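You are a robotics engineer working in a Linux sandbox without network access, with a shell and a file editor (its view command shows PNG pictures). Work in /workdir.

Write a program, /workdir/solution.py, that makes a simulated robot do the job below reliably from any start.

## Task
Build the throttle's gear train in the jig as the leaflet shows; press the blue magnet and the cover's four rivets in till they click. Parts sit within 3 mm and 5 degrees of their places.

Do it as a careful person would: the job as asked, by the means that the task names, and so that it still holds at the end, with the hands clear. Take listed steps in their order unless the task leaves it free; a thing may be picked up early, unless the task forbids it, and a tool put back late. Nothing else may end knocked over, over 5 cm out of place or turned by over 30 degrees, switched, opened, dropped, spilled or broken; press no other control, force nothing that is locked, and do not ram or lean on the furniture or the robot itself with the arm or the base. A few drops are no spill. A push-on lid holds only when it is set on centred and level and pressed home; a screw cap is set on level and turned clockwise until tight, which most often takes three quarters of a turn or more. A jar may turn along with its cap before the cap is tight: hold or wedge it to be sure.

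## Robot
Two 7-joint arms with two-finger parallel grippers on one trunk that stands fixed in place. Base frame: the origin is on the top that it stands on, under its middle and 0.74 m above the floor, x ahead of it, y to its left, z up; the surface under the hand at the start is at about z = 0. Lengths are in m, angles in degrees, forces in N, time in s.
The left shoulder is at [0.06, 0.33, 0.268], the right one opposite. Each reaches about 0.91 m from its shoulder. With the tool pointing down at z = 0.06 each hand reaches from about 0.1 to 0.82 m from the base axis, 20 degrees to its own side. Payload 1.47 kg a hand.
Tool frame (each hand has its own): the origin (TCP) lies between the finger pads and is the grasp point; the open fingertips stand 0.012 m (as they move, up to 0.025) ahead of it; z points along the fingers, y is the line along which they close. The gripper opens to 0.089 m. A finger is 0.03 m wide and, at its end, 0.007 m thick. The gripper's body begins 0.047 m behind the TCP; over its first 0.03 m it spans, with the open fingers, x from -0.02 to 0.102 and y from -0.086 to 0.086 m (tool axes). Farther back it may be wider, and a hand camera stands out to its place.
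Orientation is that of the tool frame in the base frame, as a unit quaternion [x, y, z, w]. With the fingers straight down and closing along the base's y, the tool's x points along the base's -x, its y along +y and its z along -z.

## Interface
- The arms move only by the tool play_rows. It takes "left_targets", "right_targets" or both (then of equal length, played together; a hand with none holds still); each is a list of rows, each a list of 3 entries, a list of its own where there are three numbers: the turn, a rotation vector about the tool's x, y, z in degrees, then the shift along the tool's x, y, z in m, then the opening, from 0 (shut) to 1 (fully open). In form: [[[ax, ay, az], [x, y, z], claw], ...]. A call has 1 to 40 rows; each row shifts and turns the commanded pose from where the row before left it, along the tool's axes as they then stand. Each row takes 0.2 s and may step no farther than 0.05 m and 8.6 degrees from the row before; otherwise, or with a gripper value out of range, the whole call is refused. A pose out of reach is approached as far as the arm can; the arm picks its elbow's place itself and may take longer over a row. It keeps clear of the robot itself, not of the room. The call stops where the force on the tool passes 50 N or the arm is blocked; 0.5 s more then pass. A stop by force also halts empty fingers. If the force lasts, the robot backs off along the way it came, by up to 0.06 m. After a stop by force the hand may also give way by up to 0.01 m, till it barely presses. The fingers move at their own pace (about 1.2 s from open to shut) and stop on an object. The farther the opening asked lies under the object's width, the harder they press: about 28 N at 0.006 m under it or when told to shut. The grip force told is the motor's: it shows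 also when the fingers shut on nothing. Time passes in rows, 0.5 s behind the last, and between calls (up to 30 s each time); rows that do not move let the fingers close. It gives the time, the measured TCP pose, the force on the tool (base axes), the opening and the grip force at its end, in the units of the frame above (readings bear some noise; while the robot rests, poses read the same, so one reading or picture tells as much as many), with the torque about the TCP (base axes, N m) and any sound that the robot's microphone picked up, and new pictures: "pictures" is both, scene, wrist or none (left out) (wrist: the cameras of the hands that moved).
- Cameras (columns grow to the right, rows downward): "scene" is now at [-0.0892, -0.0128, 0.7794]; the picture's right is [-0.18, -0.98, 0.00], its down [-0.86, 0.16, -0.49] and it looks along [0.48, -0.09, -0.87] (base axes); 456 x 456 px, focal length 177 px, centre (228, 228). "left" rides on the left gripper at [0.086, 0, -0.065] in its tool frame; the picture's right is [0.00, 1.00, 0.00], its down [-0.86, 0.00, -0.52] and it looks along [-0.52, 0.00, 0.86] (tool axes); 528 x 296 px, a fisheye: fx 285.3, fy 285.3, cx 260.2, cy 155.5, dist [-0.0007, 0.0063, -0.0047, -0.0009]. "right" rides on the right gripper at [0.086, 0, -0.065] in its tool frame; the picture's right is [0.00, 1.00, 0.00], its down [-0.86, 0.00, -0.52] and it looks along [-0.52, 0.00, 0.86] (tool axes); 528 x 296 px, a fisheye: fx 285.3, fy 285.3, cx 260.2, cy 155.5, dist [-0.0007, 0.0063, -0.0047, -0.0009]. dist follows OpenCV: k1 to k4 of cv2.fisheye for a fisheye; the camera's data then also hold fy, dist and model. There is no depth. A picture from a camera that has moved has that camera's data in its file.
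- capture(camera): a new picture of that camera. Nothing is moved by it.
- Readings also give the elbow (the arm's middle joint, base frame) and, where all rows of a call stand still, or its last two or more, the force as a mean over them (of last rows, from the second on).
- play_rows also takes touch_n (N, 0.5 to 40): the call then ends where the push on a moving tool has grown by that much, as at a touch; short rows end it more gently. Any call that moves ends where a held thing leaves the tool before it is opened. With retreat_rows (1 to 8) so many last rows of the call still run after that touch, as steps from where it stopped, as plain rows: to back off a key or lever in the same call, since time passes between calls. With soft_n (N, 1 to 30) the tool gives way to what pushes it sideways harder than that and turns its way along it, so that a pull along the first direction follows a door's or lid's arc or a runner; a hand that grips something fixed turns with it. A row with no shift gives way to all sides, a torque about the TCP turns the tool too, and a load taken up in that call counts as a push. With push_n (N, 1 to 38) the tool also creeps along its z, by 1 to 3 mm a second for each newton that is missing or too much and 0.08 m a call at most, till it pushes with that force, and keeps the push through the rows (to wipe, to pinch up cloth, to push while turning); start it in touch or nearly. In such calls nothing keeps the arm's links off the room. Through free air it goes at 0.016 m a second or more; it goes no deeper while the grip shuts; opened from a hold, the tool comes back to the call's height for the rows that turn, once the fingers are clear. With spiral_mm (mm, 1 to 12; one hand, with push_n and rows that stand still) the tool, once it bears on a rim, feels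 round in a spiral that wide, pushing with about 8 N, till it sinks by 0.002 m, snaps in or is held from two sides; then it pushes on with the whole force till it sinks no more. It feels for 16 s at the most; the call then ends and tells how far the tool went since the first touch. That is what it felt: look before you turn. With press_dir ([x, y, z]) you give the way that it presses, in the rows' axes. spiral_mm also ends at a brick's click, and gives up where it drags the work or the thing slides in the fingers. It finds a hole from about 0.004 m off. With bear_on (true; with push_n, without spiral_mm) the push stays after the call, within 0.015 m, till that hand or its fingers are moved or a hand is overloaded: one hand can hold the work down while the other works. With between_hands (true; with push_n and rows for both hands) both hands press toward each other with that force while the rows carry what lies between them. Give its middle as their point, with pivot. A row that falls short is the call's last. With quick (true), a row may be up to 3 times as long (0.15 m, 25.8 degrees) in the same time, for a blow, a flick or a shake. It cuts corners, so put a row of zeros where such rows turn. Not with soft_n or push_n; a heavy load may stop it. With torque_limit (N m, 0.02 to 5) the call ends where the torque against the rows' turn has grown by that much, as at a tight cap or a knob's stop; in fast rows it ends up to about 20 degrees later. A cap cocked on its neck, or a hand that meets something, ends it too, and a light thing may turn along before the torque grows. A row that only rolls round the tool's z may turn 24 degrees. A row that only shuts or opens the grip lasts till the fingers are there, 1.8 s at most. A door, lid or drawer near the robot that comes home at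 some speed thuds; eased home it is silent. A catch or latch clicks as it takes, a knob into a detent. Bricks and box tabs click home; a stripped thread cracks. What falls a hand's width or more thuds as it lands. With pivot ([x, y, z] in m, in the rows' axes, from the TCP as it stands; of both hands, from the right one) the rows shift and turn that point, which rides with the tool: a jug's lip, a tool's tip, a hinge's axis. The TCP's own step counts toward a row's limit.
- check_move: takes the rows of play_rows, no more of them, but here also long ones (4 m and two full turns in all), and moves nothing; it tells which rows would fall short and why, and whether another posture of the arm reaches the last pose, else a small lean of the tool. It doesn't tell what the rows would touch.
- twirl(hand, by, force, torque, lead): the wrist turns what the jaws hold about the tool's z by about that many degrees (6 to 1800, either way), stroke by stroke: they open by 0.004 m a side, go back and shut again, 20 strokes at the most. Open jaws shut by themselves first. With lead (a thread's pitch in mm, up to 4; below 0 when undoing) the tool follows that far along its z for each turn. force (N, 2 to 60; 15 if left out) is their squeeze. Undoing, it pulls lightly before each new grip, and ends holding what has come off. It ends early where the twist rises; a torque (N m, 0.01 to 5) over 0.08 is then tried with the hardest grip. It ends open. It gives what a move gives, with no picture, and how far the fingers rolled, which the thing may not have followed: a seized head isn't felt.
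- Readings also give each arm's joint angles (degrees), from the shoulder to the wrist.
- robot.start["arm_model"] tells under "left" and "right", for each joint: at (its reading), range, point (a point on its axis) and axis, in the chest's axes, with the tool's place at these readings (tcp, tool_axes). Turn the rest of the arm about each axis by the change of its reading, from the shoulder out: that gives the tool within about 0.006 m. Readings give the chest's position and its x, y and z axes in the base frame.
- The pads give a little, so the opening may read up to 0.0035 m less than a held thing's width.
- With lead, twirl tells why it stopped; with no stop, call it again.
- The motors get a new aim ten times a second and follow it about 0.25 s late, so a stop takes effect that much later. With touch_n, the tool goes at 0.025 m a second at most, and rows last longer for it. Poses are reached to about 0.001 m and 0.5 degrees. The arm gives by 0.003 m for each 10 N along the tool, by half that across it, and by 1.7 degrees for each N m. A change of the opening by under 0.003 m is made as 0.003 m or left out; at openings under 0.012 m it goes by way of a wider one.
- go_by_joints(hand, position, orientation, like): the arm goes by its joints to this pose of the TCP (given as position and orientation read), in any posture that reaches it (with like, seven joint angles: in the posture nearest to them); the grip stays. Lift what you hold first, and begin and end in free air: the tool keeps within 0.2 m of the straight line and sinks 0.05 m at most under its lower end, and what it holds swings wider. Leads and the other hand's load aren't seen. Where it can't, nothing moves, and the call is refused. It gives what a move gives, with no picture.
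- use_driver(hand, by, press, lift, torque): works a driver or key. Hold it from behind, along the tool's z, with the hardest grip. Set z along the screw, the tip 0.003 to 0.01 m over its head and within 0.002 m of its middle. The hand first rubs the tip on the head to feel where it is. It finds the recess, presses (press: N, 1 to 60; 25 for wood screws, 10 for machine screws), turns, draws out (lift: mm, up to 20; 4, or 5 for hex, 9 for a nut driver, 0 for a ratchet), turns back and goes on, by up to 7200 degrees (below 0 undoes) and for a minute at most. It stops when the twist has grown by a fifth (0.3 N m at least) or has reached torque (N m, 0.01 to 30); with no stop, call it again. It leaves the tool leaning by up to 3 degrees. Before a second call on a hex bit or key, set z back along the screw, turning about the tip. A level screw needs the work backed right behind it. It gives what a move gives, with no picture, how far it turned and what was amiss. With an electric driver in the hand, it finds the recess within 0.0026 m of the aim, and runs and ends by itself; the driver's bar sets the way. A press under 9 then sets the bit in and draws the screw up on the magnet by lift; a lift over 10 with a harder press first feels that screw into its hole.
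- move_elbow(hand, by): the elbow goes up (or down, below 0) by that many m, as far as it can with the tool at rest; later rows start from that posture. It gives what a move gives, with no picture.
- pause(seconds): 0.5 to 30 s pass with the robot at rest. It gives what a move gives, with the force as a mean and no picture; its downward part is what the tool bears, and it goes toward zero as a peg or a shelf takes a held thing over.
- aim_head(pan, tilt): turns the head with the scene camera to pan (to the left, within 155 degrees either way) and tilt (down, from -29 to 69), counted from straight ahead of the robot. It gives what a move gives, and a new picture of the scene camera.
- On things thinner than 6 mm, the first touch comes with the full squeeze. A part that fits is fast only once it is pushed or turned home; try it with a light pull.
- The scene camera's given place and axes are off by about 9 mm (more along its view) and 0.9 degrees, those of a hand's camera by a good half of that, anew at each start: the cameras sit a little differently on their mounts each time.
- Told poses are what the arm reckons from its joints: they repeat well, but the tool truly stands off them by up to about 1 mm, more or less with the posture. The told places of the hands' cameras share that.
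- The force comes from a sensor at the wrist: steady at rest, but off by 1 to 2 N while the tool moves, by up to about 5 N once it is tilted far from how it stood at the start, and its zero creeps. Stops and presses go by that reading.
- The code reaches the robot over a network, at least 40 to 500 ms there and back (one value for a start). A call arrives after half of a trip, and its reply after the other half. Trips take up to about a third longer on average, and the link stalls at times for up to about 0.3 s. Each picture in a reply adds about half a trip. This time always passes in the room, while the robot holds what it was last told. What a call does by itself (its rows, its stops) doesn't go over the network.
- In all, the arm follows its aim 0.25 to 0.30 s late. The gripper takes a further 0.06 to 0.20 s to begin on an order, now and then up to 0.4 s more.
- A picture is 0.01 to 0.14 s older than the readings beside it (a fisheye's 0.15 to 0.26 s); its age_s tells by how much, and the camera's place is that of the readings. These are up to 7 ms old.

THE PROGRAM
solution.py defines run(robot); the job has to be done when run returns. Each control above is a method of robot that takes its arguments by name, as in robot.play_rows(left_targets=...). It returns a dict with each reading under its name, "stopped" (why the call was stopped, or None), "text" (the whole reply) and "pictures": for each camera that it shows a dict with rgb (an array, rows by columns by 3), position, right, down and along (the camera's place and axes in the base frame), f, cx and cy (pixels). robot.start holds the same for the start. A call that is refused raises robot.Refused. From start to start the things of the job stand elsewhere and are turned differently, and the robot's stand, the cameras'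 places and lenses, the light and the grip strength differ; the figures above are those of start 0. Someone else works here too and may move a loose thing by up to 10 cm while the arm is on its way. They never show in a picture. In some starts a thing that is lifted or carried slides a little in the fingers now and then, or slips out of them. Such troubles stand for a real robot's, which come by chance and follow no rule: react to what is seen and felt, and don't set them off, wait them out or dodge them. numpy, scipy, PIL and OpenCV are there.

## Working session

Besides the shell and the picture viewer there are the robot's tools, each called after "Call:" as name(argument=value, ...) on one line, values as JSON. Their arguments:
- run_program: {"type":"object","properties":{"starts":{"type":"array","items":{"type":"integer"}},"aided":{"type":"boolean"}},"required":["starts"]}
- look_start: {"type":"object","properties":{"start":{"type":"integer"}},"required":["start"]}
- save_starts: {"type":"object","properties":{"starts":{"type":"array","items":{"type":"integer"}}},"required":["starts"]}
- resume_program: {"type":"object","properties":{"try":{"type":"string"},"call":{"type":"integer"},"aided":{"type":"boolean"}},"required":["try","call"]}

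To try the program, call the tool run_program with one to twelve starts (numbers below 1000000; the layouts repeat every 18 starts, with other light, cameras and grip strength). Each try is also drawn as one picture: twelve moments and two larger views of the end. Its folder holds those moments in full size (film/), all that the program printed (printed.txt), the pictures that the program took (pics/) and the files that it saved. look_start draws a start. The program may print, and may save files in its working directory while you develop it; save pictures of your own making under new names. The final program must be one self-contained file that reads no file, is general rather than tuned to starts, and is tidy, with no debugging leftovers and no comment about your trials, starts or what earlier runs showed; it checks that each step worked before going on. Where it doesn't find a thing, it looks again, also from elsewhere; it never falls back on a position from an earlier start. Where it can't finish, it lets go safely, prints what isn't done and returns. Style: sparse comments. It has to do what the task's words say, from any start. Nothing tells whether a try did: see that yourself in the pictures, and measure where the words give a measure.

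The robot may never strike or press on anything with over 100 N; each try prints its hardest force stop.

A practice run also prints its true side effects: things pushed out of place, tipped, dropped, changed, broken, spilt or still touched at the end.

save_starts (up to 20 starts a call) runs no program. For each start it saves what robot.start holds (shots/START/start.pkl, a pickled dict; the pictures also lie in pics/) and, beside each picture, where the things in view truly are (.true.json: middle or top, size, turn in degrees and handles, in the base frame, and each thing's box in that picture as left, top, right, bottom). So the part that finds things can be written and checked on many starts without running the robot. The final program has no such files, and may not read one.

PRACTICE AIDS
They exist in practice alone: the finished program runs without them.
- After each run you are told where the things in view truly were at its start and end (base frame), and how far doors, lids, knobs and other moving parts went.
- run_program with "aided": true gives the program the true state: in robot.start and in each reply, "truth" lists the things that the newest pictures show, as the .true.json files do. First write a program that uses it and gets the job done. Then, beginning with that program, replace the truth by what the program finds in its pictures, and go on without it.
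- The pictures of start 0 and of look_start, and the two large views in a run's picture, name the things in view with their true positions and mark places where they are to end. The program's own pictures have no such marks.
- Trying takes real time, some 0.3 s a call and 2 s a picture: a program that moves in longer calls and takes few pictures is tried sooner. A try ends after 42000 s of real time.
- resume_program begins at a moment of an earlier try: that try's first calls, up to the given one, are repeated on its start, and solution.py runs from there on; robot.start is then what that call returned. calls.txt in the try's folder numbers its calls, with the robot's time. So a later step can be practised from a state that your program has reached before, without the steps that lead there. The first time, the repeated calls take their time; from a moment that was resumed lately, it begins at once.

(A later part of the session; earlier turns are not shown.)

```bash
cd /workdir && cat src/a_core.py src/b_cell.py
```

```text
"""Assembles the throttle's gear train: motor, axle, spring, gear, magnet, idler, cover, rivets."""
from itertools import product

import cv2
import numpy as np
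from scipy import ndimage as ndi
from scipy.optimize import least_squares
from scipy.sparse.csgraph import dijkstra
from scipy.spatial import cKDTree
from scipy.spatial.transform import Rotation as Rot

MM = 1e-3
UP = np.array([0.0, 0.0, 1.0])
HANDS = ('left', 'right')


class Trouble(Exception):
    """A step did not work and may be tried again."""


class Refusal(Trouble):
    """The robot would not make a move."""


# ---------------------------------------------------------------- geometry

def mm(*v):
    return np.array(v, float) * MM


def unit(v):
    v = np.asarray(v, float)
    return v / (np.linalg.norm(v, axis=-1, keepdims=True) + 1e-12)


def norm(v):
    return float(np.linalg.norm(v))


def turn(axis, degrees):
    return Rot.from_rotvec(unit(axis) * np.radians(degrees)).as_matrix()


def angle(a, b):
    return float(np.degrees(np.arccos(np.clip(unit(a) @ unit(b), -1, 1))))


def heading(v):
    return float(np.degrees(np.arctan2(v[1], v[0])))


def swing(a, b):
    """The shortest rotation that takes direction a to direction b."""
    axis = np.cross(a, b)
    if norm(axis) < 1e-9:
        axis = np.cross(a, [0.6, 0.8, 0.0])
    return turn(axis, angle(a, b))


class Pose:
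    def __init__(self, p=(0, 0, 0), R=np.eye(3)):
        self.p, self.R = np.array(p, float), np.array(R, float)

    def __matmul__(self, other):
        if isinstance(other, Pose):
            return Pose(self.p + self.R @ other.p, self.R @ other.R)
        return np.asarray(other, float) @ self.R.T + self.p

    def inv(self):
        return Pose(-self.R.T @ self.p, self.R.T)

    def moved(self, shift):
        return Pose(self.p + shift, self.R)

    def turned(self, R, about):
        return Pose(about + R @ (self.p - about), R @ self.R)

    def angle_to(self, other):
        return float(np.degrees(Rot.from_matrix(self.R.T @ other.R).magnitude()))

    @property
    def axis(self):
        return self.R[:, 2]


def flat(x, y, yaw=0.0, z=0.0):
    return Pose([x, y, z], turn(UP, yaw))


def tool_axes(yaw, pitch=0.0, roll=0.0):
    """Fingers down at zero; with pitch they point away from the camera's side."""
    return turn(UP, yaw) @ turn([0, 1, 0], -pitch) @ turn([1, 0, 0], roll) @ np.diag([-1.0, 1.0, -1.0])


def ring(centre, radius, n=24):
    a = np.arange(n) * 2 * np.pi / n
    out = np.stack([np.cos(a), np.sin(a), 0 * a], -1)
    return np.asarray(centre) + radius * out, out


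def prism(x, y, z0, z1, hx=0.0, hy=0.0, r=0.0, yaw=0.0):
    """An upright box of half sides hx, hy, grown sideways by r; all in mm."""
    return Pose(mm(x, y, (z0 + z1) / 2), turn(UP, yaw)), mm(hx, hy, (z1 - z0) / 2, r)


def placed(pose, prisms):
    return [(pose @ frame, size) for frame, size in prisms]


def distance(prisms, points, radii=0.0, reach=0.05):
    """Signed distance of each ball to the nearest prism, exact up to reach."""
    shape = points.shape[:-1]
    pts = points.reshape(-1, 3)
    rad = np.broadcast_to(radii, shape).reshape(-1)
    best = np.full(len(pts), reach)
    for frame, size in prisms:
        off = pts - frame.p
        near = np.flatnonzero(np.einsum('ij,ij->i', off, off) < (norm(size[:3]) + size[3] + rad + reach) ** 2)
        if len(near):
            q = np.abs(off[near] @ frame.R) - size[:3]
            side = np.hypot(*np.maximum(q[:, :2], 0).T) + np.minimum(q[:, :2].max(1), 0) - size[3]
            d = np.hypot(np.maximum(side, 0), np.maximum(q[:, 2], 0)) + np.minimum(np.maximum(side, q[:, 2]), 0)
            best[near] = np.minimum(best[near], d - rad[near])
    return best.reshape(shape)


def hidden(prisms, eye, points, gap=1.5 * MM):
    """Tells for each point whether a prism stands between it and the eye."""
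    out = np.zeros(len(points), bool)
    length = np.linalg.norm(eye - points, axis=1)
    for frame, size in prisms:
        o = (points - frame.p) @ frame.R
        d = unit(eye - points) @ frame.R
        d[np.abs(d) < 1e-9] = 1e-9
        half = size[:3] + [size[3], size[3], 0]
        a, b = (-half - o) / d, (half - o) / d
        t0 = np.maximum(np.minimum(a, b).max(1), gap)
        t1 = np.minimum(np.maximum(a, b).min(1), length)
        hit = np.flatnonzero((t0 < t1) & ~out)
        if len(hit) and size[3] > 0:
            t = t0[hit, None] + (t1 - t0)[hit, None] * np.linspace(0, 1, 15)
            q = np.abs(o[hit, None, :2] + t[..., None] * d[hit, None, :2]) - size[:2]
            hit = hit[(np.linalg.norm(np.maximum(q, 0), axis=-1) < size[3]).any(1)]
        out[hit] = True
    return out


# ---------------------------------------------------------------- cameras

class View:
    """A picture; the error of the camera's mount is shared with the arm and refined there."""

    def __init__(self, picture, mount, tool=None, width=None):
        self.rgb = picture['rgb']
        self.focal = np.array([picture['f'], picture.get('fy', picture['f'])])
        self.centre = np.array([picture['cx'], picture['cy']])
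        self.dist = picture.get('dist')
        axes = np.array([picture['right'], picture['down'], picture['along']]).T
        self.told = Pose(picture['position'], Rot.from_matrix(axes).as_matrix())
        self.mount, self.tool, self.width = mount, tool, width
        self.shades = None
        self.size = np.array(self.rgb.shape[1::-1])
        self.grey = self.rgb.mean(2, dtype=np.float32)
        self.light = np.log(self.grey + 10)

    def pose(self, error=None):
        e = self.mount if error is None else error
        return self.told @ Pose(e[:3], Rot.from_rotvec(e[3:]).as_matrix())

    @property
    def eye(self):
        return self.told @ self.mount[:3]

    def _stretch(self, t):
        if self.dist is None:
            return np.tan(t) / t
        k, t2 = self.dist, t * t
        return 1 + t2 * (k[0] + t2 * (k[1] + t2 * (k[2] + t2 * k[3])))

    def project(self, points, error=None):
        q = self.pose(error).inv() @ points
        r = np.hypot(q[..., 0], q[..., 1]) + 1e-12
        t = np.arctan2(r, q[..., 2])
        return q[..., :2] * (t * self._stretch(np.minimum(t, 1.3)) / r)[..., None] * self.focal + self.centre

    def rays(self, uv):
        xy = (np.asarray(uv, float) - self.centre) / self.focal
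        td = np.linalg.norm(xy, axis=-1, keepdims=True) + 1e-12
        t = td
        for _ in range(4):
            t = td / self._stretch(t)
        return np.concatenate([np.sin(t) * xy / td, np.cos(t)], -1) @ self.pose().R.T

    def on_level(self, uv, z):
        d = self.rays(uv)
        return self.eye + d * (z - self.eye[2]) / np.minimum(d[..., 2:], -1e-3)

    def inside(self, uv, border=3):
        return ((uv > border) & (uv < self.size - 1 - border)).all(-1)

    def sample(self, image, points):
        uv = self.project(points).astype(np.float32)
        return cv2.remap(image, uv[..., 0], uv[..., 1], cv2.INTER_LINEAR)

    def edges(self, image, uv, normal, reach):
        """Where the image rises most steeply along each normal, and how steeply."""
        s = np.arange(-reach - 0.75, reach + 0.76, 0.25)
        q = (uv[:, None] + s[:, None] * normal[:, None])
        v = ndi.map_coordinates(ndi.spline_filter(image, output=np.float32), [q[..., 1], q[..., 0]],
                                prefilter=False, mode='nearest')
        g = v[:, 4:] - v[:, :-4]
        i, k = g[:, 1:-1].argmax(1) + 1, np.arange(len(uv))
        a, b, c = g[k, i - 1], g[k, i], g[k, i + 1]
        off = s[i + 2] + 0.25 * np.clip(0.5 * (a - c) / np.minimum(a - 2 * b + c, -1e-9), -1, 1)
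        return uv + off[:, None] * normal, b * ((b >= a) & (b >= c) & self.inside(uv))

    def normals(self, points, along, outward):
        uv = self.project(points)
        t = self.project(points + 1e-4 * along) - uv
        n = unit(np.stack([t[:, 1], -t[:, 0]], -1))
        return uv, n * np.sign(((self.project(points + 1e-4 * outward) - uv) * n).sum(1))[:, None]


def plane_grid(pose, half_x, half_y, step):
    x, y = np.meshgrid(np.arange(-half_x, half_x + step / 2, step),
                       np.arange(-half_y, half_y + step / 2, step), indexing='ij')
    return pose @ np.stack([x, y, 0 * x], -1)


# ---------------------------------------------------------------- the arm

FULL_OPEN = 0.0888
CAMERA = Pose([0.086, 0, -0.065], [[0, -0.857, -0.516], [1, 0, 0], [0, -0.516, 0.857]])


def tip_reach(width):
    """How far the fingertips stand ahead of the TCP at this opening."""
    return MM * float(np.interp(width / MM, [0, 8, 18, 27, 40, 53, 71, 89],
                                [24.4, 25.0, 25.2, 25.0, 24.2, 22.6, 18.5, 12.3]))


def finger_prisms(width):
    w, tip = width / MM / 2, tip_reach(width) / MM
    return [prism(0, s * (w + t / 2), tip - back, tip - front, 15, t / 2)
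            for s in (-1, 1) for t, front, back in ((6.5, 0, 10), (12.5, 10, 37), (18, 37, 60))]


def hand_balls(width):
    """Balls (x, y, z, radius) that stand for the gripper, in the tool frame."""
    w, tip = width / MM / 2, tip_reach(width) / MM
    knee = np.array([np.interp(2 * w, [0, 35, 89], v) for v in ([48, 62, 80], [-44, -49, -67])])
    balls = []
    for s in (-1, 1):
        for x in np.linspace(-13.5, 13.5, 9):
            balls += [(x, s * (w + y), tip - z, 1.5) for y in (1.5, 5) for z in (1.5, 5, 8.5)]
        for x in np.linspace(-12, 12, 5):
            balls += [(x, s * (w + y), tip - z, 3) for y in (3, 9.5) for z in (13, 19, 25, 31, 37)]
        root = np.array([w + 9, tip - 42])
        for f in np.linspace(0, 1, 6):
            y, z = root + f * (knee - root)
            balls += [(0, s * y, z, 8)] + [(x, s * ((w + 6) * (1 - f) + 18 * f), root[1] - f * 25, 7) for x in (-8, 8)]
        balls += [(0, s * (knee[0] + 50) / 2, (knee[1] - 85) / 2, 8)]
    for z, hx in ((-55, 13), (-68, 16), (-85, 20), (-105, 24), (-125, 27), (-145, 29)):
        balls += [(x, y, z, 11) for x in (-hx, 0, hx) for y in np.linspace(-45, 45, 7)]
    balls += [(x, y, z, 13) for x, z in ((84, -72), (97, -66), (103, -80), (90, -86)) for y in (-5, 5)]
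    balls += [(x, 0, -120 + 0.66 * (x - 37), 11) for x in (45, 60, 75)]
    balls += [(x, y, -51, 6.5) for x in (-17, 17) for y in np.linspace(-48, 48, 13)]
    balls += [(x, y, z, 7) for x in (-51, -43, -35) for y in (-12.5, -4, 4, 12.5) for z in (-84, -94, -104, -115)]
    balls += [(0, 0, z, 44) for z in (-175, -205, -235, -262)] + [(0, y, -165, 14) for y in (-50, 50)]
    return np.array(balls) * MM


class Chain:
    """Kinematics of one arm, for many postures at once."""

    def __init__(self, start, hand):
        model = start['arm_model'][hand]
        chest = Pose(start['chest position'], np.array(start['chest axes']).T)
        self.rest, self.limits = np.array(model['at']), np.array(model['range'])
        self.points, self.axes = chest @ model['point'], unit(np.array(model['axis']) @ chest.R.T)
        self.tool = chest @ Pose(model['tcp'], Rot.from_matrix(np.array(model['tool_axes']).T).as_matrix())
        self.cross = np.cross(np.eye(3), self.axes[:, None])
        self.shoulder = self.points[0]

    def forward(self, q):
        a = np.radians(np.atleast_2d(q) - self.rest)[..., None, None]
        steps = np.eye(3) + np.sin(a) * self.cross + (1 - np.cos(a)) * (self.cross @ self.cross)
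        R, t = np.broadcast_to(np.eye(3), (len(a), 3, 3)), np.zeros((len(a), 3))
        points, axes = [], []
        for i in range(7):
            points.append(R @ self.points[i] + t)
            axes.append(R @ self.axes[i])
            R = R @ steps[:, i]
            t = points[-1] - R @ self.points[i]
        return R @ self.tool.p + t, R @ self.tool.R, np.stack(points, 1), np.stack(axes, 1)

    def pose(self, q):
        p, R, _, _ = self.forward(q)
        return Pose(p[0], R[0])

    def solve(self, poses, seeds, rounds=30):
        """Joint angles for the poses, the third joint held near its seed, and their strain."""
        goal_p, goal_R = np.array([x.p for x in poses]), np.array([x.R for x in poses])
        q = np.array(seeds, float)
        third = q[:, 2].copy()
        for k in range(rounds):
            p, R, points, axes = self.forward(q)
            error = np.hstack([goal_p - p, 0.3 * Rot.from_matrix(goal_R @ R.transpose(0, 2, 1)).as_rotvec()])
            J = np.concatenate([np.cross(axes, p[:, None] - points), 0.3 * axes], 2)
            inverse = J @ np.linalg.inv(J.transpose(0, 2, 1) @ J + 1e-4 * np.eye(6))
            pull = np.zeros_like(q)
            if k < rounds - 6:
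                pull[:, 2] = 0.6 * (third - q[:, 2])
            step = pull + (inverse @ (np.degrees(error) - (pull[:, None] @ J)[:, 0])[..., None])[..., 0]
            q += step * np.minimum(1, 30 / (np.abs(step).max(1, keepdims=True) + 1e-9))
        q[:, 0::2] = (q[:, 0::2] + 180) % 360 - 180
        return q, np.where(np.linalg.norm(error, axis=1) < 3e-4, self.strain(q), np.inf)

    def strain(self, q):
        """Low for an easy posture with the elbow up, infinite at a joint's limit or with the wrist at the shoulder."""
        room = np.minimum(q - self.limits[:, 0], self.limits[:, 1] - q)
        tight = (np.maximum(0, 1 - room / [50, 30, 50, 15, 40, 30, 55]) ** 2).sum(1)
        cost = 3 * tight + (q[:, 2] / 70) ** 2 + (q[:, 4] / 130) ** 2 + np.maximum(0, 1 - q[:, 3] / 50) ** 2 * 6
        cost += 5 * np.maximum(0, 1 - np.abs(q[:, 5]) / 25) ** 2 + 0.6 * (q[:, 5] < 0)
        folded = q[:, 3] > 171.5 - 6 * np.abs(np.sin(np.radians(q[:, 4])))
        return np.where((room > [8, 6, 8, 3, 8, 6, 8]).all(1) & ~folded, cost, np.inf)

    def postures(self, poses):
        """For each pose a few postures and their strains."""
        options = [(0, 0, 50), (45, 0, 50), (-45, 0, 50), (0, 100, 60), (0, -100, 60), (0, 0, -40)]
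        seeds = []
        for pose in poses:
            wrist = pose.p - 0.25 * pose.axis - self.shoulder
            first = heading(wrist) * np.sign(self.axes[0, 2])
            seeds += [[first, 0, third, 130, fifth, sixth, 0] for third, fifth, sixth in options]
        seeds = np.array(seeds, float)
        goals = [pose for pose in poses for _ in options]
        _, R, _, axes = self.forward(seeds)
        want = np.array([g.R[:, 1] for g in goals])
        seeds[:, 6] = np.degrees(np.arctan2((np.cross(R[:, :, 1], want) * axes[:, 6]).sum(1),
                                            (R[:, :, 1] * want).sum(1)))
        q, cost = self.solve(goals, seeds)
        return q.reshape(len(poses), -1, 7), cost.reshape(len(poses), -1)

    def link_balls(self, q):
        """Centres of balls along upper arm, forearm and wrist, and their radii."""
        p, R, points, axes = self.forward(q)
        shoulder, elbow, wrist = points[:, 1], points[:, 3], points[:, 5]
        flange = p - 0.25 * R[:, :, 2]
        bend = wrist + axes[:, 4] * (((elbow - wrist) * axes[:, 4]).sum(1, keepdims=True) * 0.65)
        runs = [(shoulder, elbow, 5, 0.075), (elbow, bend, 3, 0.07), (bend, wrist, 5, 0.052), (wrist, flange, 3, 0.05)]
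< truncated lines 352-450 >
...('capture', camera=self.hand)['pictures'][self.hand]
        return View(dict(picture, position=picture['position'] + self.offset), self.mount, self.pose, self.width)

    def correct(self, shift):
        """Takes account of the tool standing off its told place by that much."""
        self.offset += shift
        self.chain.points += shift
        self.chain.tool, self.aim = self.chain.tool.moved(shift), self.aim.moved(shift)
# ---------------------------------------------------------------- the things of the job

# The jig's frame lies on the bench under the throttle shaft; its y runs to the motor's pocket.
FLOOR, POST_TOP, BOSS_TOP, SHAFT_TOP = 77, 99, 85, 114
AXLE_Y, MOTOR_Y = 36, 62
POSTS = [(-52.15, 0), (-43.15, MOTOR_Y), (43.15, MOTOR_Y), (52.15, 0)]
JIG_HOLES = [(x, y, POST_TOP, 3.28) for x, y in POSTS] + [(0, AXLE_Y, BOSS_TOP, 3.2), (0, MOTOR_Y, FLOOR, 15.3)]


def egg(z0, z1, big, small):
    """The housing's outline: round at both ends and tapered between them."""
    slope = np.degrees(np.arcsin((big - small) / MOTOR_Y))
    half = MOTOR_Y / 2 * np.cos(np.radians(slope))
    return ([prism(0, 0, z0, z1, r=big), prism(0, MOTOR_Y, z0, z1, r=small)]
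            + [prism(s * (big - small) / 2, MOTOR_Y / 2, z0, z1, 0, half, small, s * slope) for s in (-1, 1)])


def wall(z0, z1, big, small):
    """A thin wall along that outline."""
    corners = ([(big * np.cos(a), big * np.sin(a)) for a in np.radians(np.linspace(172, 368, 7))]
               + [(small * np.cos(a), MOTOR_Y + small * np.sin(a)) for a in np.radians(np.linspace(8, 172, 5))])
    pairs = zip(np.array(corners), np.roll(corners, -1, 0))
    return [prism(*(a + b) / 2, z0, z1, norm(b - a) / 2, 0, 1.4, heading(b - a)) for a, b in pairs]


JIG = (egg(68, FLOOR, 37, 28) + wall(FLOOR, 83, 31.5, 22.5)
       + [prism(x, y, 70, POST_TOP, r=6.5) for x, y in POSTS]
       + [prism(0, y, 70, FLOOR, abs(x), 0, 8.5) for x, y in POSTS[:2]]
       + [prism(0, 0, FLOOR, SHAFT_TOP, r=4.3), prism(0, 0, FLOOR, 87, r=11.3),
          prism(0, AXLE_Y, FLOOR, BOSS_TOP, r=5.5), prism(0, MOTOR_Y, 12, 70, r=20),
          prism(0, 0, 12, 70, 52, 26), prism(54, 0, 12, 58, 7, 46), prism(0, 28, 0, 11, 65, 85)]
       + [prism(x, y, 11, 18, r=6) for x in (-55, 55) for y in (-47, 103)])
MAST = [prism(0, 0, 0, 60, r=52), prism(10, 0, 40, 106, 63, 27), prism(-30, 0, 0, 800, 45, 5, 18)]
SIGN_FRAME = [prism(585, 0, 270, 1200, 200, 1200)]
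UNSEEN = [prism(420, 0, 0, 268, 180, 700), prism(100, 0, 0, 95, 300, 500)]


class Cell:
    """Both arms and what is known to stand around them."""

    def __init__(self, robot):
        self.readings = dict(robot.start)
        self.arms = {hand: Arm(robot, hand, self.readings) for hand in HANDS}
        self.jig = None
        self.fixtures = {}
        self.unseen = []
        self.parts = []
        self.views = []
        self.random = np.random.default_rng(0)

    def other(self, arm):
        return self.arms['left' if arm.hand == 'right' else 'right']

    @property
    def clicks(self):
        return sum(arm.clicks for arm in self.arms.values())

    def part(self, name):
        """A part of that kind that is still to be fitted, if possible one whose place is known."""
        loose = [part for part in self.parts if part.name == name and not part.fitted]
        return min(loose, key=lambda part: part.missing)

    def solids(self, without=()):
        out = MAST + [p for prisms in self.fixtures.values() for p in prisms]
        for part in self.parts:
            if part.pose is not None and part not in without:
                out = out + part.prisms()
        return out

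    def supports(self):
        """What a fallen part may come to rest on, apart from the bench."""
        fitted = [solid for part in self.parts if part.fitted for solid in part.prisms()]
        return MAST + self.fixtures['jig'] + self.fixtures['racks'] + fitted

    def obstacles(self, without=()):
        return self.solids(without) + self.unseen

    def bases(self, margin=0):
        return [prism(*arm.chain.shoulder[:2] / MM, 0, top, r=radius) for arm in self.arms.values()
                for top, radius in ((200, 64), (135, 64 + margin))]

    def hand_room(self, poses, width, without=()):
        """The gripper's least distance from the things around it, for each pose."""
        balls = hand_balls(width)
        points = np.array([pose @ balls[:, :3] for pose in poses])
        room = distance(self.obstacles(without) + self.bases(21), points, balls[:, 3], 0.02)
        return np.minimum(room, points[..., 2] - balls[:, 3]).min(1)

    def arm_room(self, arm, q, other_q=None):
        """The least distance of the arm's links from the things and of all of it from the robot."""
        links, radii = arm.chain.link_balls(q)
        room = np.minimum(distance(self.obstacles(), links, radii), links[..., 2] - radii).min(1)
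        p, R, _, _ = arm.chain.forward(q)
        coarse = mm((0, 0, 0, 35), (0, 35, -60, 45), (0, -35, -60, 45), (0, 0, -120, 58), (90, 0, -78, 28),
                    (0, 0, -190, 45))
        hand = p[:, None] + coarse[:, :3] @ R.transpose(0, 2, 1)
        mine, my_radii = np.concatenate([links, hand], 1), np.r_[radii, coarse[:, 3]]

        def gap(a, ra, b, rb):
            return (np.linalg.norm(a[:, :, None] - b[:, None], axis=-1) - ra[:, None] - rb).min((1, 2))

        other = self.other(arm)
        other_q = other.joints if other_q is None else other_q
        theirs = np.vstack([other.chain.link_balls(other_q)[0][0], other.chain.pose(other_q) @ coarse[:, :3],
                            other.chain.shoulder])
        room = np.minimum(room, gap(mine, my_radii, theirs[None], np.r_[my_radii, 0.095]) - 0.05)
        own = np.concatenate([np.broadcast_to(arm.chain.shoulder, (len(p), 1, 3)), links[:, :5]], 1)
        room = np.minimum(room, gap(mine[:, 12:], my_radii[12:], own, np.r_[0.095, radii[:5]]) + 0.01)
        room = np.minimum(room, gap(hand, coarse[:, 3], links[:, 6:11], radii[6:11]) + 0.01)
        room = np.minimum(room, distance(self.bases(24), hand[:, 1:], coarse[1:, 3]).min(1))
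        return np.minimum(room, distance(self.bases(), links[:, 8:], radii[8:]).min(1) + 0.01)

    def tool_room(self, arm, poses):
        """The least distance of the gripper and what it holds from the things around, for each pose."""
        room = self.hand_room(poses, arm.width)
        if arm.held:
            outline = arm.held.grasp @ arm.held.outline()
            points = np.array([pose @ outline for pose in poses])
            room = np.minimum(room, np.minimum(distance(self.solids(), points), points[..., 2]).min(1))
        return room

    def posture_room(self, arm, q):
        poses = [Pose(p, R) for p, R in zip(*arm.chain.forward(q)[:2])]
        return np.minimum(self.tool_room(arm, poses), self.arm_room(arm, q) + 0.01)

    def swing_free(self, arm, a, b):
        """Tells whether the arm keeps its distance; close to a tight end, most of the room there will do."""
        q = np.linspace(a, b, int(np.abs(b - a).max() / 3) + 3)
        p, R, _, _ = arm.chain.forward(q)
        links, tool = self.arm_room(arm, q) + 0.01, self.tool_room(arm, [Pose(*pose) for pose in zip(p, R)])
        link_ends, tool_ends = (np.minimum(0.8 * room - 0.5 * MM, room - 0.1 * MM)[[0, -1]] for room in (links, tool))
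        away = np.maximum(0, np.linalg.norm(p[:, None] - p[[0, -1]], axis=-1) - 0.04)
        wanted = np.minimum(0.015, (tool_ends + 0.4 * away).min(1))
        return (tool > wanted).all() and links.min() > min(0.015, *link_ends)

    def ladder(self, arm, q):
        """The posture and others with the hand ever higher over the same spot."""
        rungs, pose = [q], arm.chain.pose(q)
        for rise in (0.025, 0.055, 0.09, 0.14, 0.22):
            high, cost = arm.chain.solve([pose.moved(UP * rise)], rungs[-1:], 16)
            if np.isfinite(cost[0]) and np.abs(high[0] - rungs[-1]).max() < 40:
                rungs.append(high[0])
        return rungs

    def home(self, arm, near, outward=0.0, ahead=0.3):
        """A posture with the hand high in front of the shoulder."""
        side = np.sign(arm.chain.shoulder[1])
        spot = arm.chain.shoulder + turn(UP, side * outward) @ [ahead, 0, 0.08]
        q, cost = arm.chain.postures([Pose(spot, tool_axes(yaw)) for yaw in range(0, 360, 30)])
        q, cost = q[:, 0], cost[:, 0]
        return q[np.argmin(cost + np.abs(q[:, 6] - near[6]) / 90)]

    def scatter(self, arm, q, count=300):
        """Roomy postures around the given one."""
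        near = q + self.random.normal(size=(count, 7)) * np.linspace(2, 25, count)[:, None]
        near = near[np.isfinite(arm.chain.strain(near))]
        near = near[self.posture_room(arm, near) > 0.015] if len(near) else near
        return list(near[::len(near) // 14 + 1])

    def path(self, arm, nodes):
        """The shortest free way from the first of these postures to the last, or None."""
        rooms = self.posture_room(arm, np.array(nodes))
        nodes = np.array(nodes)[rooms >= min(0.004, rooms[0], rooms[-1])]
        cost, good = 40 + np.abs(nodes[:, None] - nodes).max(2), set()
        for _ in range(250):
            before = dijkstra(cost, indices=0, return_predecessors=True)[1]
            if before[-1] < 0:
                break
            way = [len(nodes) - 1]
            while way[0]:
                way.insert(0, before[way[0]])
            for a, b in zip(way, way[1:]):
                if (a, b) not in good and not self.swing_free(arm, nodes[a], nodes[b]):
                    cost[a, b] = cost[b, a] = np.inf
                    break
                good.add((a, b))
            else:
                return list(nodes[way[1:]])

    def route(self, arm, goal):
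        """The postures to pass on the way to the goal: none, some high above, or some around both ends."""
        start = arm.joints
        if self.swing_free(arm, start, goal):
            return [goal]
        homes = [self.home(arm, near, *where) for near in (start, goal) for where in ((0, 0.3), (-35, 0.3), (0, 0.2))]
        nodes = self.ladder(arm, start) + homes + arm.trail + self.ladder(arm, goal)[::-1]
        return (self.path(arm, nodes)
                or self.path(arm, nodes[:-1] + self.scatter(arm, start) + self.scatter(arm, goal) + [goal]))

    def travel(self, arm, goal):
        """Brings the arm to a posture; the other arm makes way."""
        self.park(self.other(arm))
        self.follow(arm, goal)

    def follow(self, arm, goal):
        stops = self.route(arm, goal)
        if stops is None:
            raise Trouble('no free way for the arm')
        arm.trail = arm.trail[-4:] + [arm.joints] + stops
        while stops:
            q = np.linspace(arm.joints, stops[0], 9)
            p = arm.chain.forward(q)[0]
            bow = np.linalg.norm(p - np.linspace(p[0], p[-1], 9), axis=1).max()
            if bow > 0.12 or p[:, 2].min() < min(p[0, 2], p[-1, 2]) - 0.03:
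                stops.insert(0, q[4])
            elif np.abs(q[-1] - q[0]).max() > 0.3:
                arm.swing_to(stops.pop(0))
            else:
                stops.pop(0)

    def parking(self, arm):
        """A posture as far out to the arm's own side as the sign's frame allows."""
        if arm.parking is None:
            for outward in (-30, -15, 0, 15, 30, 45, 60):
                q = self.home(arm, np.zeros(7), outward, 0.27)
                links, radii = arm.chain.link_balls(q)
                if arm.parking is not None and distance(self.fixtures['sign'], links, radii).min() < 0.025:
                    break
                arm.parking = q
        return arm.parking

    def park(self, arm):
        goal = self.parking(arm)
        if np.abs(arm.joints - goal).max() > 5:
            self.follow(arm, goal)

    def ranked(self, arm, poses, extra):
        """Safe postures for the poses, best first, as (cost, index of the pose, joint angles)."""
        q, cost = arm.chain.postures(poses)
        index, option = np.nonzero(np.isfinite(cost))
        if not len(index):
            return []
        q = q[index, option]
        room = self.arm_room(arm, q, self.parking(self.other(arm)))
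        cost = (cost[index, option] + np.asarray(extra)[index] + np.maximum(0, 0.03 - room) * 60
                + np.abs(q - arm.joints).max(1) / 400 + (np.maximum(0, q[:, 0] - 35) / 35) ** 2)
        return [(cost[k], index[k], q[k]) for k in np.argsort(cost) if room[k] > 0.005]

    def sight(self, view_or_pose, points, width, without=()):
        """Tells for each point whether the fingers and the known things leave it in sight."""
        if isinstance(view_or_pose, View):
            tool, eye = view_or_pose.tool, view_or_pose.eye
        else:
            tool, eye = view_or_pose, view_or_pose @ CAMERA.p
        fingers = [(frame, size + mm(2, 2, 2, 0)) for frame, size in finger_prisms(width)]
        return ~hidden(self.solids(without) + placed(tool, fingers), eye, points)

    def look(self, arm):
        self.views = self.views[-15:] + [arm.look()]
        return self.views[-1]

    def viewpoints(self, arm, target, stances, avoid, without):
        """Postures that centre the camera on the target; a stance is (distance, slant, cost)."""
        poses, extra = [], []
        for away, slant, cost in stances:
            for yaw in range(0, 360, 30):
                R = tool_axes(yaw, slant - 31)
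                eye = target - R @ CAMERA.axis * away
                poses.append(Pose(eye - R @ CAMERA.p, R))
                extra.append(cost + sum(max(0, 1 - angle(eye - target, e - target) / 45) * 6 for e in avoid))
        keep = np.flatnonzero(self.hand_room(poses, arm.width) > 0.012)
        around = ring(target, 0.008, 6)[0]
        parked = np.abs(arm.joints - self.parking(arm)).max() < 5
        extra = [extra[k] + 1.0 * parked + 8 * (~self.sight(poses[k], around, arm.width, without)).mean() for k in keep]
        ranked = self.ranked(arm, [poses[k] for k in keep], extra) if len(keep) else []
        return [(cost, arm, q) for cost, _, q in ranked[:3]]

    def look_at(self, target, away, slants=(0,), arms=None, avoid=(), without=()):
        """Takes a picture centred on the target, from another side than the given eyes."""
        plans = []
        for stances in ([(away, slant, 0.3 * k) for k, slant in enumerate(slants)],
                        [(away + more, slant, 1.5 + 20 * more) for more in (0, 0.07) for slant in (-45, -25, 10, 45)]):
            if min([plan[0] for plan in plans], default=np.inf) > 4:
                for arm in arms or self.arms.values():
                    plans += self.viewpoints(arm, target, stances, avoid, without)
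        for _, arm, q in sorted(plans, key=lambda plan: plan[0]):
            try:
                self.travel(arm, q)
                return self.look(arm)
            except Trouble as trouble:
                print('looking:', trouble)
        raise Trouble('no place to look from')
```

```bash
cd /workdir && sed -n 348,457p src/a_core.py
```

```text
        shoulder, elbow, wrist = points[:, 1], points[:, 3], points[:, 5]
        flange = p - 0.25 * R[:, :, 2]
        bend = wrist + axes[:, 4] * (((elbow - wrist) * axes[:, 4]).sum(1, keepdims=True) * 0.65)
        runs = [(shoulder, elbow, 5, 0.075), (elbow, bend, 3, 0.07), (bend, wrist, 5, 0.052), (wrist, flange, 3, 0.05)]
        centres = [a + f * (b - a) for a, b, n, _ in runs for f in np.linspace(0, 1, n + 1)[1:]]
        centres += [wrist + s * 0.035 * axes[:, 5] for s in (-1, 1)]
        return np.stack(centres, 1), np.array([r for _, _, n, r in runs for _ in range(n)] + [0.05, 0.05])


class Arm:
    def __init__(self, robot, hand, readings):
        self.robot, self.hand, self.readings = robot, hand, readings
        self.chain = Chain(robot.start, hand)
        self.mount, self.offset = np.zeros(6), np.zeros(3)
        self.aim = self.pose
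        self.opening = self.width
        self.held = self.parking = self.jig = None
        self.clicks, self.trail = 0, []

    def read(self, name):
        return np.array(self.readings[f'{self.hand}_{name}'], float)

    @property
    def pose(self):
        return Pose(self.read('position') + self.offset, Rot.from_quat(self.read('orientation')).as_matrix())

    @property
    def joints(self):
        return self.read('joint angles')

    @property
    def width(self):
        return float(self.read('gripper_width'))

    @property
    def force(self):
        return self.read('contact_force')

    def call(self, control, **arguments):
        try:
            reply = getattr(self.robot, control)(**arguments)
        except self.robot.Refused as refusal:
            raise Refusal(f'a move was refused: {refusal}')
        self.readings.update(reply)
        self.clicks += any('snap' in line or 'click' in line for line in reply['text'].split('\n') if 'heard' in line)
        return reply

    def play(self, rows, **options):
        return self.call('play_rows', **{f'{self.hand}_targets': rows}, **options)

    def row(self, rotation=(0, 0, 0), shift=(0, 0, 0)):
        return [[float(v) for v in rotation], [float(v) for v in shift], min(1.0, self.opening / FULL_OPEN)]

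    def line(self, goal, step=0.03, **options):
        """Moves the tool straight to the goal."""
        start = self.aim
        rotation = Rot.from_matrix(start.R.T @ goal.R).as_rotvec()
        n = int(np.clip(np.ceil(max(norm(goal.p - start.p) / step, np.degrees(norm(rotation)) / 7)), 1, 40))
        rows = [self.row(np.degrees(rotation) / n,
                         (goal.p - start.p) / n @ start.R @ Rot.from_rotvec(rotation * i / n).as_matrix())
                for i in range(n)]
        reply = self.play(rows, **options)
        self.aim = self.pose if reply['stopped'] else goal
        return reply

    def settle(self, goal, within=0.6 * MM, tries=3):
        """Moves in free air till the measured pose is the goal."""
        if norm(goal.p - self.aim.p) > 2 * MM or goal.angle_to(self.aim) > 1:
            if self.line(goal)['stopped']:
                raise Trouble('the hand met something')
        for _ in range(tries):
            miss, askew = goal.p - self.pose.p, self.pose.angle_to(goal) > 0.6
            if norm(miss * [1, 1, 0.5]) < within and not askew:
                break
            R = goal.R @ self.pose.R.T @ self.aim.R if askew else self.aim.R
            if self.line(Pose(self.aim.p + miss * (1 if norm(miss) > 1.2 * MM else 0.7), R))['stopped']:
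                raise Trouble('the hand met something')
        if norm(goal.p - self.pose.p) > 2.5 * MM:
            raise Trouble('a pose is out of reach')
        if norm(self.aim.p - self.pose.p) > 1.5 * MM or self.aim.angle_to(self.pose) > 1:
            self.aim = self.pose

    def swing_to(self, q, halvings=2):
        goal = self.chain.pose(q)
        try:
            reply = self.call('go_by_joints', hand=self.hand, position=(goal.p - self.offset).tolist(),
                              orientation=Rot.from_matrix(goal.R).as_quat().tolist(), like=[float(v) for v in q])
        except Refusal:
            if not halvings:
                raise
            self.swing_to((self.joints + q) / 2, halvings - 1)
            return self.swing_to(q, halvings - 1)
        self.aim = self.pose if reply['stopped'] else goal
        if reply['stopped'] or norm(self.pose.p - goal.p) > 5 * MM:
            self.aim = self.pose
            raise Trouble((reply['stopped'] or 'the arm did not get there').split(';')[0])

    def grip(self, width):
        self.opening = width
        return self.play([self.row()])

    def look(self):
        picture = self.call('capture', camera=self.hand)['pictures'][self.hand]
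        return View(dict(picture, position=picture['position'] + self.offset), self.mount, self.pose, self.width)

    def correct(self, shift):
        """Takes account of the tool standing off its told place by that much."""
        self.offset += shift
        self.chain.points += shift
        self.chain.tool, self.aim = self.chain.tool.moved(shift), self.aim.moved(shift)
```

```bash
cd /workdir && cat src/c_jig.py src/d_parts.py
```

```text
# ---------------------------------------------------------------- finding the jig

def patch(prisms, z, step, without=(), grow=0.0):
    """Points at height z (mm) over the prisms' footprint."""
    def under(solids):
        level = [(Pose(frame.p * [1, 1, 0], frame.R), size) for frame, size in solids]
        return distance(level, points, reach=0.1)

    points = plane_grid(Pose(), 0.16, 0.16, step * MM).reshape(-1, 3)
    keep = under(prisms) < grow * MM
    if without:
        keep &= under(without) > 0
    return points[keep] + UP * z * MM


def match(terms, around, half, step, yaws, rises=(0.0,)):
    """Slides and turns a pattern over the bench; a term is ([(view, image)], level points, weight)."""
    reach = int(max(np.linalg.norm(points[:, :2], axis=1).max() for _, points, _ in terms) / step) + 2
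    n = np.ceil(np.broadcast_to(half, 2) / step).astype(int)
    best = (-np.inf, None)
    for rise in rises:
        levels = [plane_grid(around.moved(UP * (points[0, 2] + rise)), *(n + reach) * step, step)
                  for _, points, _ in terms]
        maps = [sum(view.sample(image, level) for view, image in term[0]) for term, level in zip(terms, levels)]
        for yaw in yaws:
            score = 0
            for image, (_, points, weight) in zip(maps, terms):
                cells = np.rint((points @ turn(UP, yaw).T)[:, :2] / step).astype(int) + reach
                kernel = np.zeros((2 * reach + 1,) * 2, np.float32)
                np.add.at(kernel, tuple(cells.T), weight / len(points))
                score = score + cv2.matchTemplate(image, kernel, cv2.TM_CCORR)
            at = np.array(np.unravel_index(score.argmax(), score.shape))
            if score.max() > best[0]:
                best = (float(score.max()), around @ flat(*(at - n) * step, yaw, rise))
    return best


def bench_maps(view, around):
    """How much each pixel looks like the blue mat, and how much lighter than the mat it is."""
    points = plane_grid(around, 0.25, 0.4, 0.01)
    seen = view.inside(view.project(points))
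    r, _, b = view.rgb.astype(np.float32).transpose(2, 0, 1)
    blueness = (b - r) / (b + r + 10)
    blue, light = (view.sample(image, points)[seen] for image in (blueness, view.light))
    mat = blue >= np.percentile(blue, 50)
    return (np.clip(blueness / np.median(blue[mat]) * 2.5 - 0.7, 0, 1).astype(np.float32),
            np.clip((view.light - np.median(light[mat])) / 0.4, -1, 1).astype(np.float32))


def find_jig(view, around, half, step, yaws):
    """The jig's rough pose: a light housing with a dark pocket over a dark plate on the mat."""
    blue, light = bench_maps(view, around)
    eye = around.inv() @ view.eye
    pocket = [prism(0, MOTOR_Y, 0, 1, r=13)]
    housing = patch(egg(0, 1, 34, 25), FLOOR + 3, step / MM, [prism(0, MOTOR_Y, 0, 1, r=17)])
    plate = patch([prism(0, 28, 0, 1, 62, 82)], 11.5, step / MM)
    mat = patch([prism(0, 28, 0, 1, 82, 102)], 0, step / MM, [prism(0, 28, 0, 1, 68, 88)])
    plate, mat = (points[~hidden(JIG, eye, points)] for points in (plate, mat))
    terms = [(blue, mat, 1), (blue, housing, -0.5), (blue, plate, -0.5), (light, housing, 0.6),
             (light, plate, -0.3), (light, patch(pocket, FLOOR, step / MM), -0.3)]
    return match([([(view, image)], points, weight) for image, points, weight in terms], around, half, step, yaws)


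def find_holes(view, jig):
    """The jig's pose that lays the pattern of its small holes over the picture."""
    terms = []
    for z in (POST_TOP, BOSS_TOP):
        centres = [mm(x, y, z) for x, y, top, _ in JIG_HOLES if top == z]
        for radii, weight in (((0.7, 2), -1), ((4.2, 5.2), 1)):
            points = np.vstack([ring(c, r * MM, 12)[0] for c in centres for r in radii])
            terms.append(([(view, view.light)], points, weight * len(centres) / 5))
    return match(terms, jig, 0.022, 0.7 * MM, np.arange(-3, 3.1, 1), np.arange(-15, 16, 5) * MM)


def hole_edges(view, jig, holes, reach, in_sight=None):
    """Rim points of the dark holes in the jig's frame, with their places and normals in the picture."""
    rings = [ring(mm(x, y, z), r * MM, 24 if r < 8 else 48) for x, y, z, r in holes]
    points, outward = (np.vstack(v) for v in zip(*rings))
    uv, normal = view.normals(jig @ points, np.cross(UP, outward) @ jig.R.T, outward @ jig.R.T)
    uv, strength = view.edges(view.grey, uv, normal, reach)
    keep = strength > 0.06 * ndi.map_coordinates(view.grey, (uv + 2 * normal).T[::-1], order=1) + 2
    if in_sight:
        keep &= in_sight(jig @ (points + UP * MM))
    return points[keep], uv[keep], normal[keep]


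def calibrate(views, guesses, mount, jig):
    """Fits the camera's mount and the jig's pose to pictures of the jig's holes."""
    def unpack(x):
        return jig @ flat(x[0], x[1], np.degrees(x[2])), [x[3:9] + e for e in x[9:].reshape(-1, 6)]

    def residuals(x):
        pose, errors = unpack(x)
        out = [((view.project(pose @ points, e) - uv) * normal).sum(1) * 0.6
               for view, e, (points, uv, normal) in zip(views, errors, seen)]
        return np.concatenate(out + [x[3:6] / 0.02, x[6:9] / 0.03, x[9:] / 0.0005])

    x = np.r_[np.zeros(3), mount, np.zeros(6 * len(views))]
    for reach in (2.5, 1.5):
        seen = [hole_edges(view, guess, JIG_HOLES, reach) for view, guess in zip(views, guesses)]
        fit = least_squares(residuals, x, loss='soft_l1', f_scale=0.3, x_scale=1e-3, max_nfev=40)
        x = fit.x
        pose, errors = unpack(x)
        mount[:] = x[3:9]
        guesses = [view.pose() @ view.pose(e).inv() @ pose for view, e in zip(views, errors)]
    return pose, guesses, float(np.median(np.abs(fit.fun))) / 0.6


def locate_station(cell):
    """Finds the jig with the head camera, which tells where the arms may go."""
    picture = cell.readings['pictures'].get('scene')
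    for pan, tilt in ((0, 62), (-20, 58), (20, 58), (0, 50), (0, 68), (None, None)):
        if picture is not None:
            view = View(picture, np.zeros(6))
            _, rough = find_jig(view, flat(0.35, 0), (0.27, 0.45), 0.005, range(-80, 81, 6))
            score, jig = find_jig(view, rough, 0.03, 0.003, range(-12, 13, 2))
            if score > 1.45:
                cell.jig, cell.unseen = jig, placed(jig, UNSEEN)
                cell.fixtures = {'jig': placed(jig, JIG), 'sign': placed(jig, SIGN_FRAME)}
                return
        if pan is None:
            raise Trouble('the jig was not found')
        for arm in cell.arms.values():
            aside = arm.chain.shoulder + [0.27, 0, 0.1]
            arm.line(Pose(aside, arm.pose.R))
        picture = cell.arms['left'].call('aim_head', pan=pan, tilt=tilt)['pictures']['scene']


def feel_level(cell, arm):
    """Touches one of the jig's posts; gives how much higher the fingertips stand than the arm tells."""
    tools = [Pose(cell.jig @ mm(x, y, POST_TOP + 4) + UP * tip_reach(0), tool_axes(yaw))
             for x, y in POSTS for yaw in range(0, 360, 30)]
    found = stations(cell, None, tools, np.zeros(len(tools)), 0.0, [0.0], 0.04, [arm])
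    if not found:
        return 0.0
    tool = found[0].tool
    arm.grip(0)
    cell.travel(arm, found[0].posture)
    arm.settle(tool.moved(UP * 0.01))
    touched = arm.line(tool.moved(-UP * 0.011), 0.0015, touch_n=4)['stopped']
    rise = (tool.p - arm.pose.p)[2] - 3.4 * MM
    arm.line(tool.moved(UP * HOVER), 0.01)
    arm.grip(FULL_OPEN)
    note('level', arm.hand, round(rise / MM, 1), bool(touched))
    return rise if touched and abs(rise) < 5 * MM else 0.0


def calibrate_hand(cell, arm):
    """Looks at the jig from above, with the wrist turned four ways, and from both sides."""
    arm.mount[:] = 0
    earlier = [view.eye for view in cell.views if view.mount is arm.mount]
    view = cell.look_at(cell.jig @ mm(0, 31, 90), 0.26, (0, 20) if earlier else (0,), [arm], earlier[-3:])
    _, jig = find_jig(view, cell.jig, 0.05, 0.002, range(-10, 11, 2))
    score, guess = find_holes(view, jig)
    if score < 0.35:
        raise Trouble("the jig's holes were not found")
    views, guesses = [view], [guess]
    jig, guesses, _ = calibrate(views, guesses, arm.mount, jig)
    plans = cell.ranked(arm, [Pose(jig @ mm(0, 31, 170), tool_axes(yaw)) for yaw in range(0, 360, 45)], np.zeros(8))
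    if not plans:
        raise Trouble('the jig is out of reach')
    stops = [np.r_[plans[0][2][:6], last] for last in np.array([135, 45, -45, -135]) * np.copysign(1, arm.joints[6])]
    aside = [arm.chain.pose(stops[2]) @ Pose(mm(0, y, -20)) for y in (-120, 120)]
    q, strain = arm.chain.solve(aside, stops[2:3] * 2, 16)
    for q in stops + list(q[np.isfinite(strain)]):
        try:
            cell.travel(arm, q)
        except Trouble:
            continue
        view = cell.look(arm)
        score, guess = find_holes(view, jig)
        if score > 0.35:
            views.append(view)
            guesses.append(guess)
    jig, guesses, miss = calibrate(views, guesses, arm.mount, jig)
    if len(views) < 4 or miss > 0.6:
        raise Trouble('the hand camera could not be calibrated')
    cell.jig, cell.fixtures['jig'] = jig, placed(jig, JIG)
    shift = UP * feel_level(cell, arm)
    arm.correct(shift)
    for view in views:
        view.told, view.tool = view.told.moved(shift), view.tool.moved(shift)
    cell.jig = arm.jig = calibrate(views, [guess.moved(shift) for guess in guesses], arm.mount, jig)[0]
# ---------------------------------------------------------------- the loose parts

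# Round parts from the foot up, as they stand when fitted: (z0, z1, radius, colour) in mm.
PROFILES = {
    'motor': [(0, 2, 14.5, 'grey'), (2, 7, 14.5, 'black'), (7, 50, 14.5, 'grey'), (50, 64, 5.5, 'brass')],
    'axle': [(0, 46, 3, 'grey')],
    'spring': [(0, 12, 15.3, 'brass')],
    'gear': [(0, 7.5, 28, 'orange'), (7.5, 16, 9.7, 'orange')],
    'magnet': [(0, 13, 9.8, 'blue')],
    'idler': [(0, 12, 6.9, 'ivory'), (12, 18, 20, 'ivory'), (18, 27, 7.2, 'ivory')],
    'rivet': [(0, 16, 2.9, 'red'), (16, 26, 7, 'red')],
}
BORES = {'spring': (12.9, 12.9), 'gear': (4, 4), 'magnet': (4, 6.5), 'idler': (2.2, 2.2)}
# How far the teeth show beyond each section's body.
TEETH = {'idler': (1.5, 1.7, -0.3)}
# Tilts at which a round part can lie on the bench, the usual one first.
RESTS = {'motor': (0, 90, 180), 'axle': (90, 0), 'spring': (0, 90), 'gear': (0, 180, 155), 'magnet': (0, 180, 90),
         'idler': (0, 42, 180, 147), 'rivet': (90, 76, 110, 180)}
PLAIN = ('white', 'ivory', 'grey', 'black')
EAR_TOP, COVER_TOP, PLUG_TOP, PLUG_Y = 25.5, 47, 69, 26
COVER = (egg(0, COVER_TOP, 36, 27) + [prism(0, PLUG_Y, COVER_TOP, PLUG_TOP, 9.5, 17)]
         + [prism(0, y, 22, EAR_TOP, abs(x), 0, 8.2) for x, y in POSTS[:2]])
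HOLDER = [prism(40, 312.6, 0, 20, 25, 50), prism(40, 312.6, 0, 3, 25, 67),
          prism(40, 254, 3, 6, r=4), prism(40, 371, 3, 6, r=4)]
RACK = [prism(-80, -202, 0, 20, 20, 78), prism(-80, -202, 0, 3, 20, 94),
        prism(-80, -115, 3, 6, r=4), prism(-80, -289, 3, 6, r=4)]
AXLE_STAND, HOLDER_TOP = mm(41, 347.5, 6), 20
# Where each part goes, and the height of its foot as it first meets the jig, as it is let go and when it is home.
SEATS = {'motor': ([(0, MOTOR_Y)], FLOOR, 44, 42), 'axle': ([(0, AXLE_Y)], BOSS_TOP, 72, 72),
         'spring': ([(0, 0)], SHAFT_TOP, 78, 78), 'gear': ([(0, 0)], SHAFT_TOP, 90, 90),
         'magnet': ([(0, 0)], SHAFT_TOP, 107, 106), 'idler': ([(0, AXLE_Y)], 118, 86, 86),
         'cover': ([(0, 0)], 119, 78, 78), 'rivet': (POSTS, 103.5, 97.5, 89)}
SNAPS = ('magnet', 'rivet')
# Where something stands out of a fitted part's middle: the opening that clears it and the height of the face to feel.
FACES = {'spring': (25.5, 12), 'gear': (26, 6.3), 'idler': (21, 18), 'cover': (46, 46.4)}
LEAFLET_SLOPE = Pose(mm(-94, 0, 0), turn([0, 1, 0], 29.3))
LEAFLET = placed(LEAFLET_SLOPE, [prism(38, y, 0, 303, 40, 43) for y in range(-172, 173, 86)])
BENCH = (-400, 430, -620, 690)


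def circle(x, y, z, r, n=20):
    return ring(mm(x, y, z), r * MM / np.cos(np.pi / n) ** 0.6, n)[0]


def oblong(x, y, z, hx, hy):
    return mm(*[(x + i * hx, y + j * hy, z) for i in (-1, 1) for j in (-1, 1)])


class Part:
    """A part of round profile; its frame lies in the middle of its foot."""

    pose = grasp = last_seen = seat = hand = width = down = None
    fitted = racked = clicked = sought = False
    failures = decoys = ()
    relaid = 0

    def __init__(self, name):
        self.name, self.profile = name, PROFILES[name]
        self.height = self.profile[-1][1]
        self.middle = mm(0, 0, self.height / 2)
        self.colours = list(dict.fromkeys(section[3] for section in reversed(self.profile)))
        self.shape = [prism(0, 0, z0, z1, r=r) for z0, z1, r, _ in self.profile]
        self.rims = [(circle(0, 0, z0, r + teeth), circle(0, 0, z1, r + teeth))
                     for (z0, z1, r, _), teeth in zip(self.profile, TEETH.get(name, (0,) * 4))]

    @property
    def missing(self):
        return self.pose is None and self.grasp is None

    def lose(self, near):
        self.pose = self.grasp = None
        self.fitted = self.racked = self.sought = False
        self.last_seen = near

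    def prisms(self):
        return placed(self.pose, self.shape)

    def outline(self):
        return np.vstack([rim for pair in self.rims for rim in pair])

    def lowest(self, pose):
        sine = np.hypot(*pose.axis[:2])
        return pose.p[2] + MM * min(z * pose.axis[2] - r * sine for z0, z1, r, _ in self.profile for z in (z0, z1))

    def rests(self):
        poses = [Pose(R=turn(UP, yaw) @ turn([0, 1, 0], tilt)) for tilt in RESTS[self.name]
                 for yaw in (range(0, 360, 24) if tilt % 180 else [0])]
        return [pose.moved(-UP * self.lowest(pose)) for pose in poses]

    def usual(self, pose):
        return abs(angle(pose.axis, UP) - RESTS[self.name][0]) < 3

    def faces(self, eye, up):
        """Convex patches (points, colour, amount) as seen from the eye, the hindmost first."""
        level, out = eye[2] / MM, []
        outward, sight = unit(self.rims[0][0] * [1, 1, 0]), unit(eye - self.middle)
        lit = (outward @ sight > 0) & ((2 * (outward @ sight)[:, None] * outward - sight) @ up > -0.25)
        for (z0, z1, _, colour), rims in sorted(zip(self.profile, self.rims),
                                                key=lambda s: -abs(level - (s[0][0] + s[0][1]) / 2)):
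            out.append((np.vstack(rims), colour, {'grey': 0.35, 'ivory': 0.75}.get(colour, 1)))
            if colour in PLAIN and lit.sum() > 1:
                out.append((np.vstack([rim[lit] for rim in rims]), colour, 1))
            if not z0 < level < z1:
                out.append((rims[int(level > z0)], colour, 1))
        if self.name in BORES and not 0 < level < self.height:
            ends = [circle(0, 0, z, r) for z, r in zip((0, self.height), BORES[self.name])]
            out.append((np.vstack(ends), 'through', 0) if self.name == 'spring' else (ends[int(level > 0)], None, 0))
        return out


class Cover(Part):
    """Its frame lies over the shaft, level with its lower edge."""

    def __init__(self):
        self.name, self.profile, self.colours = 'cover', None, ['black', 'white']
        self.height, self.middle, self.shape = PLUG_TOP, mm(0, PLUG_Y, 30), COVER
        self.rims = [np.vstack([circle(0, y, z, r, 32) for z in (0, COVER_TOP) for y, r in ((0, 36), (MOTOR_Y, 27))]),
                     np.vstack([oblong(0, PLUG_Y, z, 9.5, 17) for z in (COVER_TOP, PLUG_TOP)])]
        self.ears = [np.vstack([circle(f * x, y, z, 8.2, 14) for f in (0.6, 1) for z in (22, EAR_TOP)])
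                     for x, y in POSTS]

    def outline(self):
        return np.vstack([self.rims[0][::2], self.rims[1]] + [ear[28::2] for ear in self.ears])

    def lowest(self, pose):
        return (pose @ self.outline())[:, 2].min()

    def rests(self):
        return [flat(0, 0, yaw) for yaw in range(0, 360, 15)]

    def usual(self, pose):
        return True

    def faces(self, eye, up):
        holes = [np.vstack([circle(x, y, z, 3.6, 12) for z in (22, EAR_TOP)]) for x, y in POSTS]
        return ([(ear, 'black', 1) for ear in self.ears] + [(hole, 'through', 0) for hole in holes]
                + [(self.rims[0], 'black', 1), (oblong(0, -13.9, COVER_TOP, 9.5, 14.4), 'white', 0.85),
                   (self.rims[1], 'black', 1)])
```

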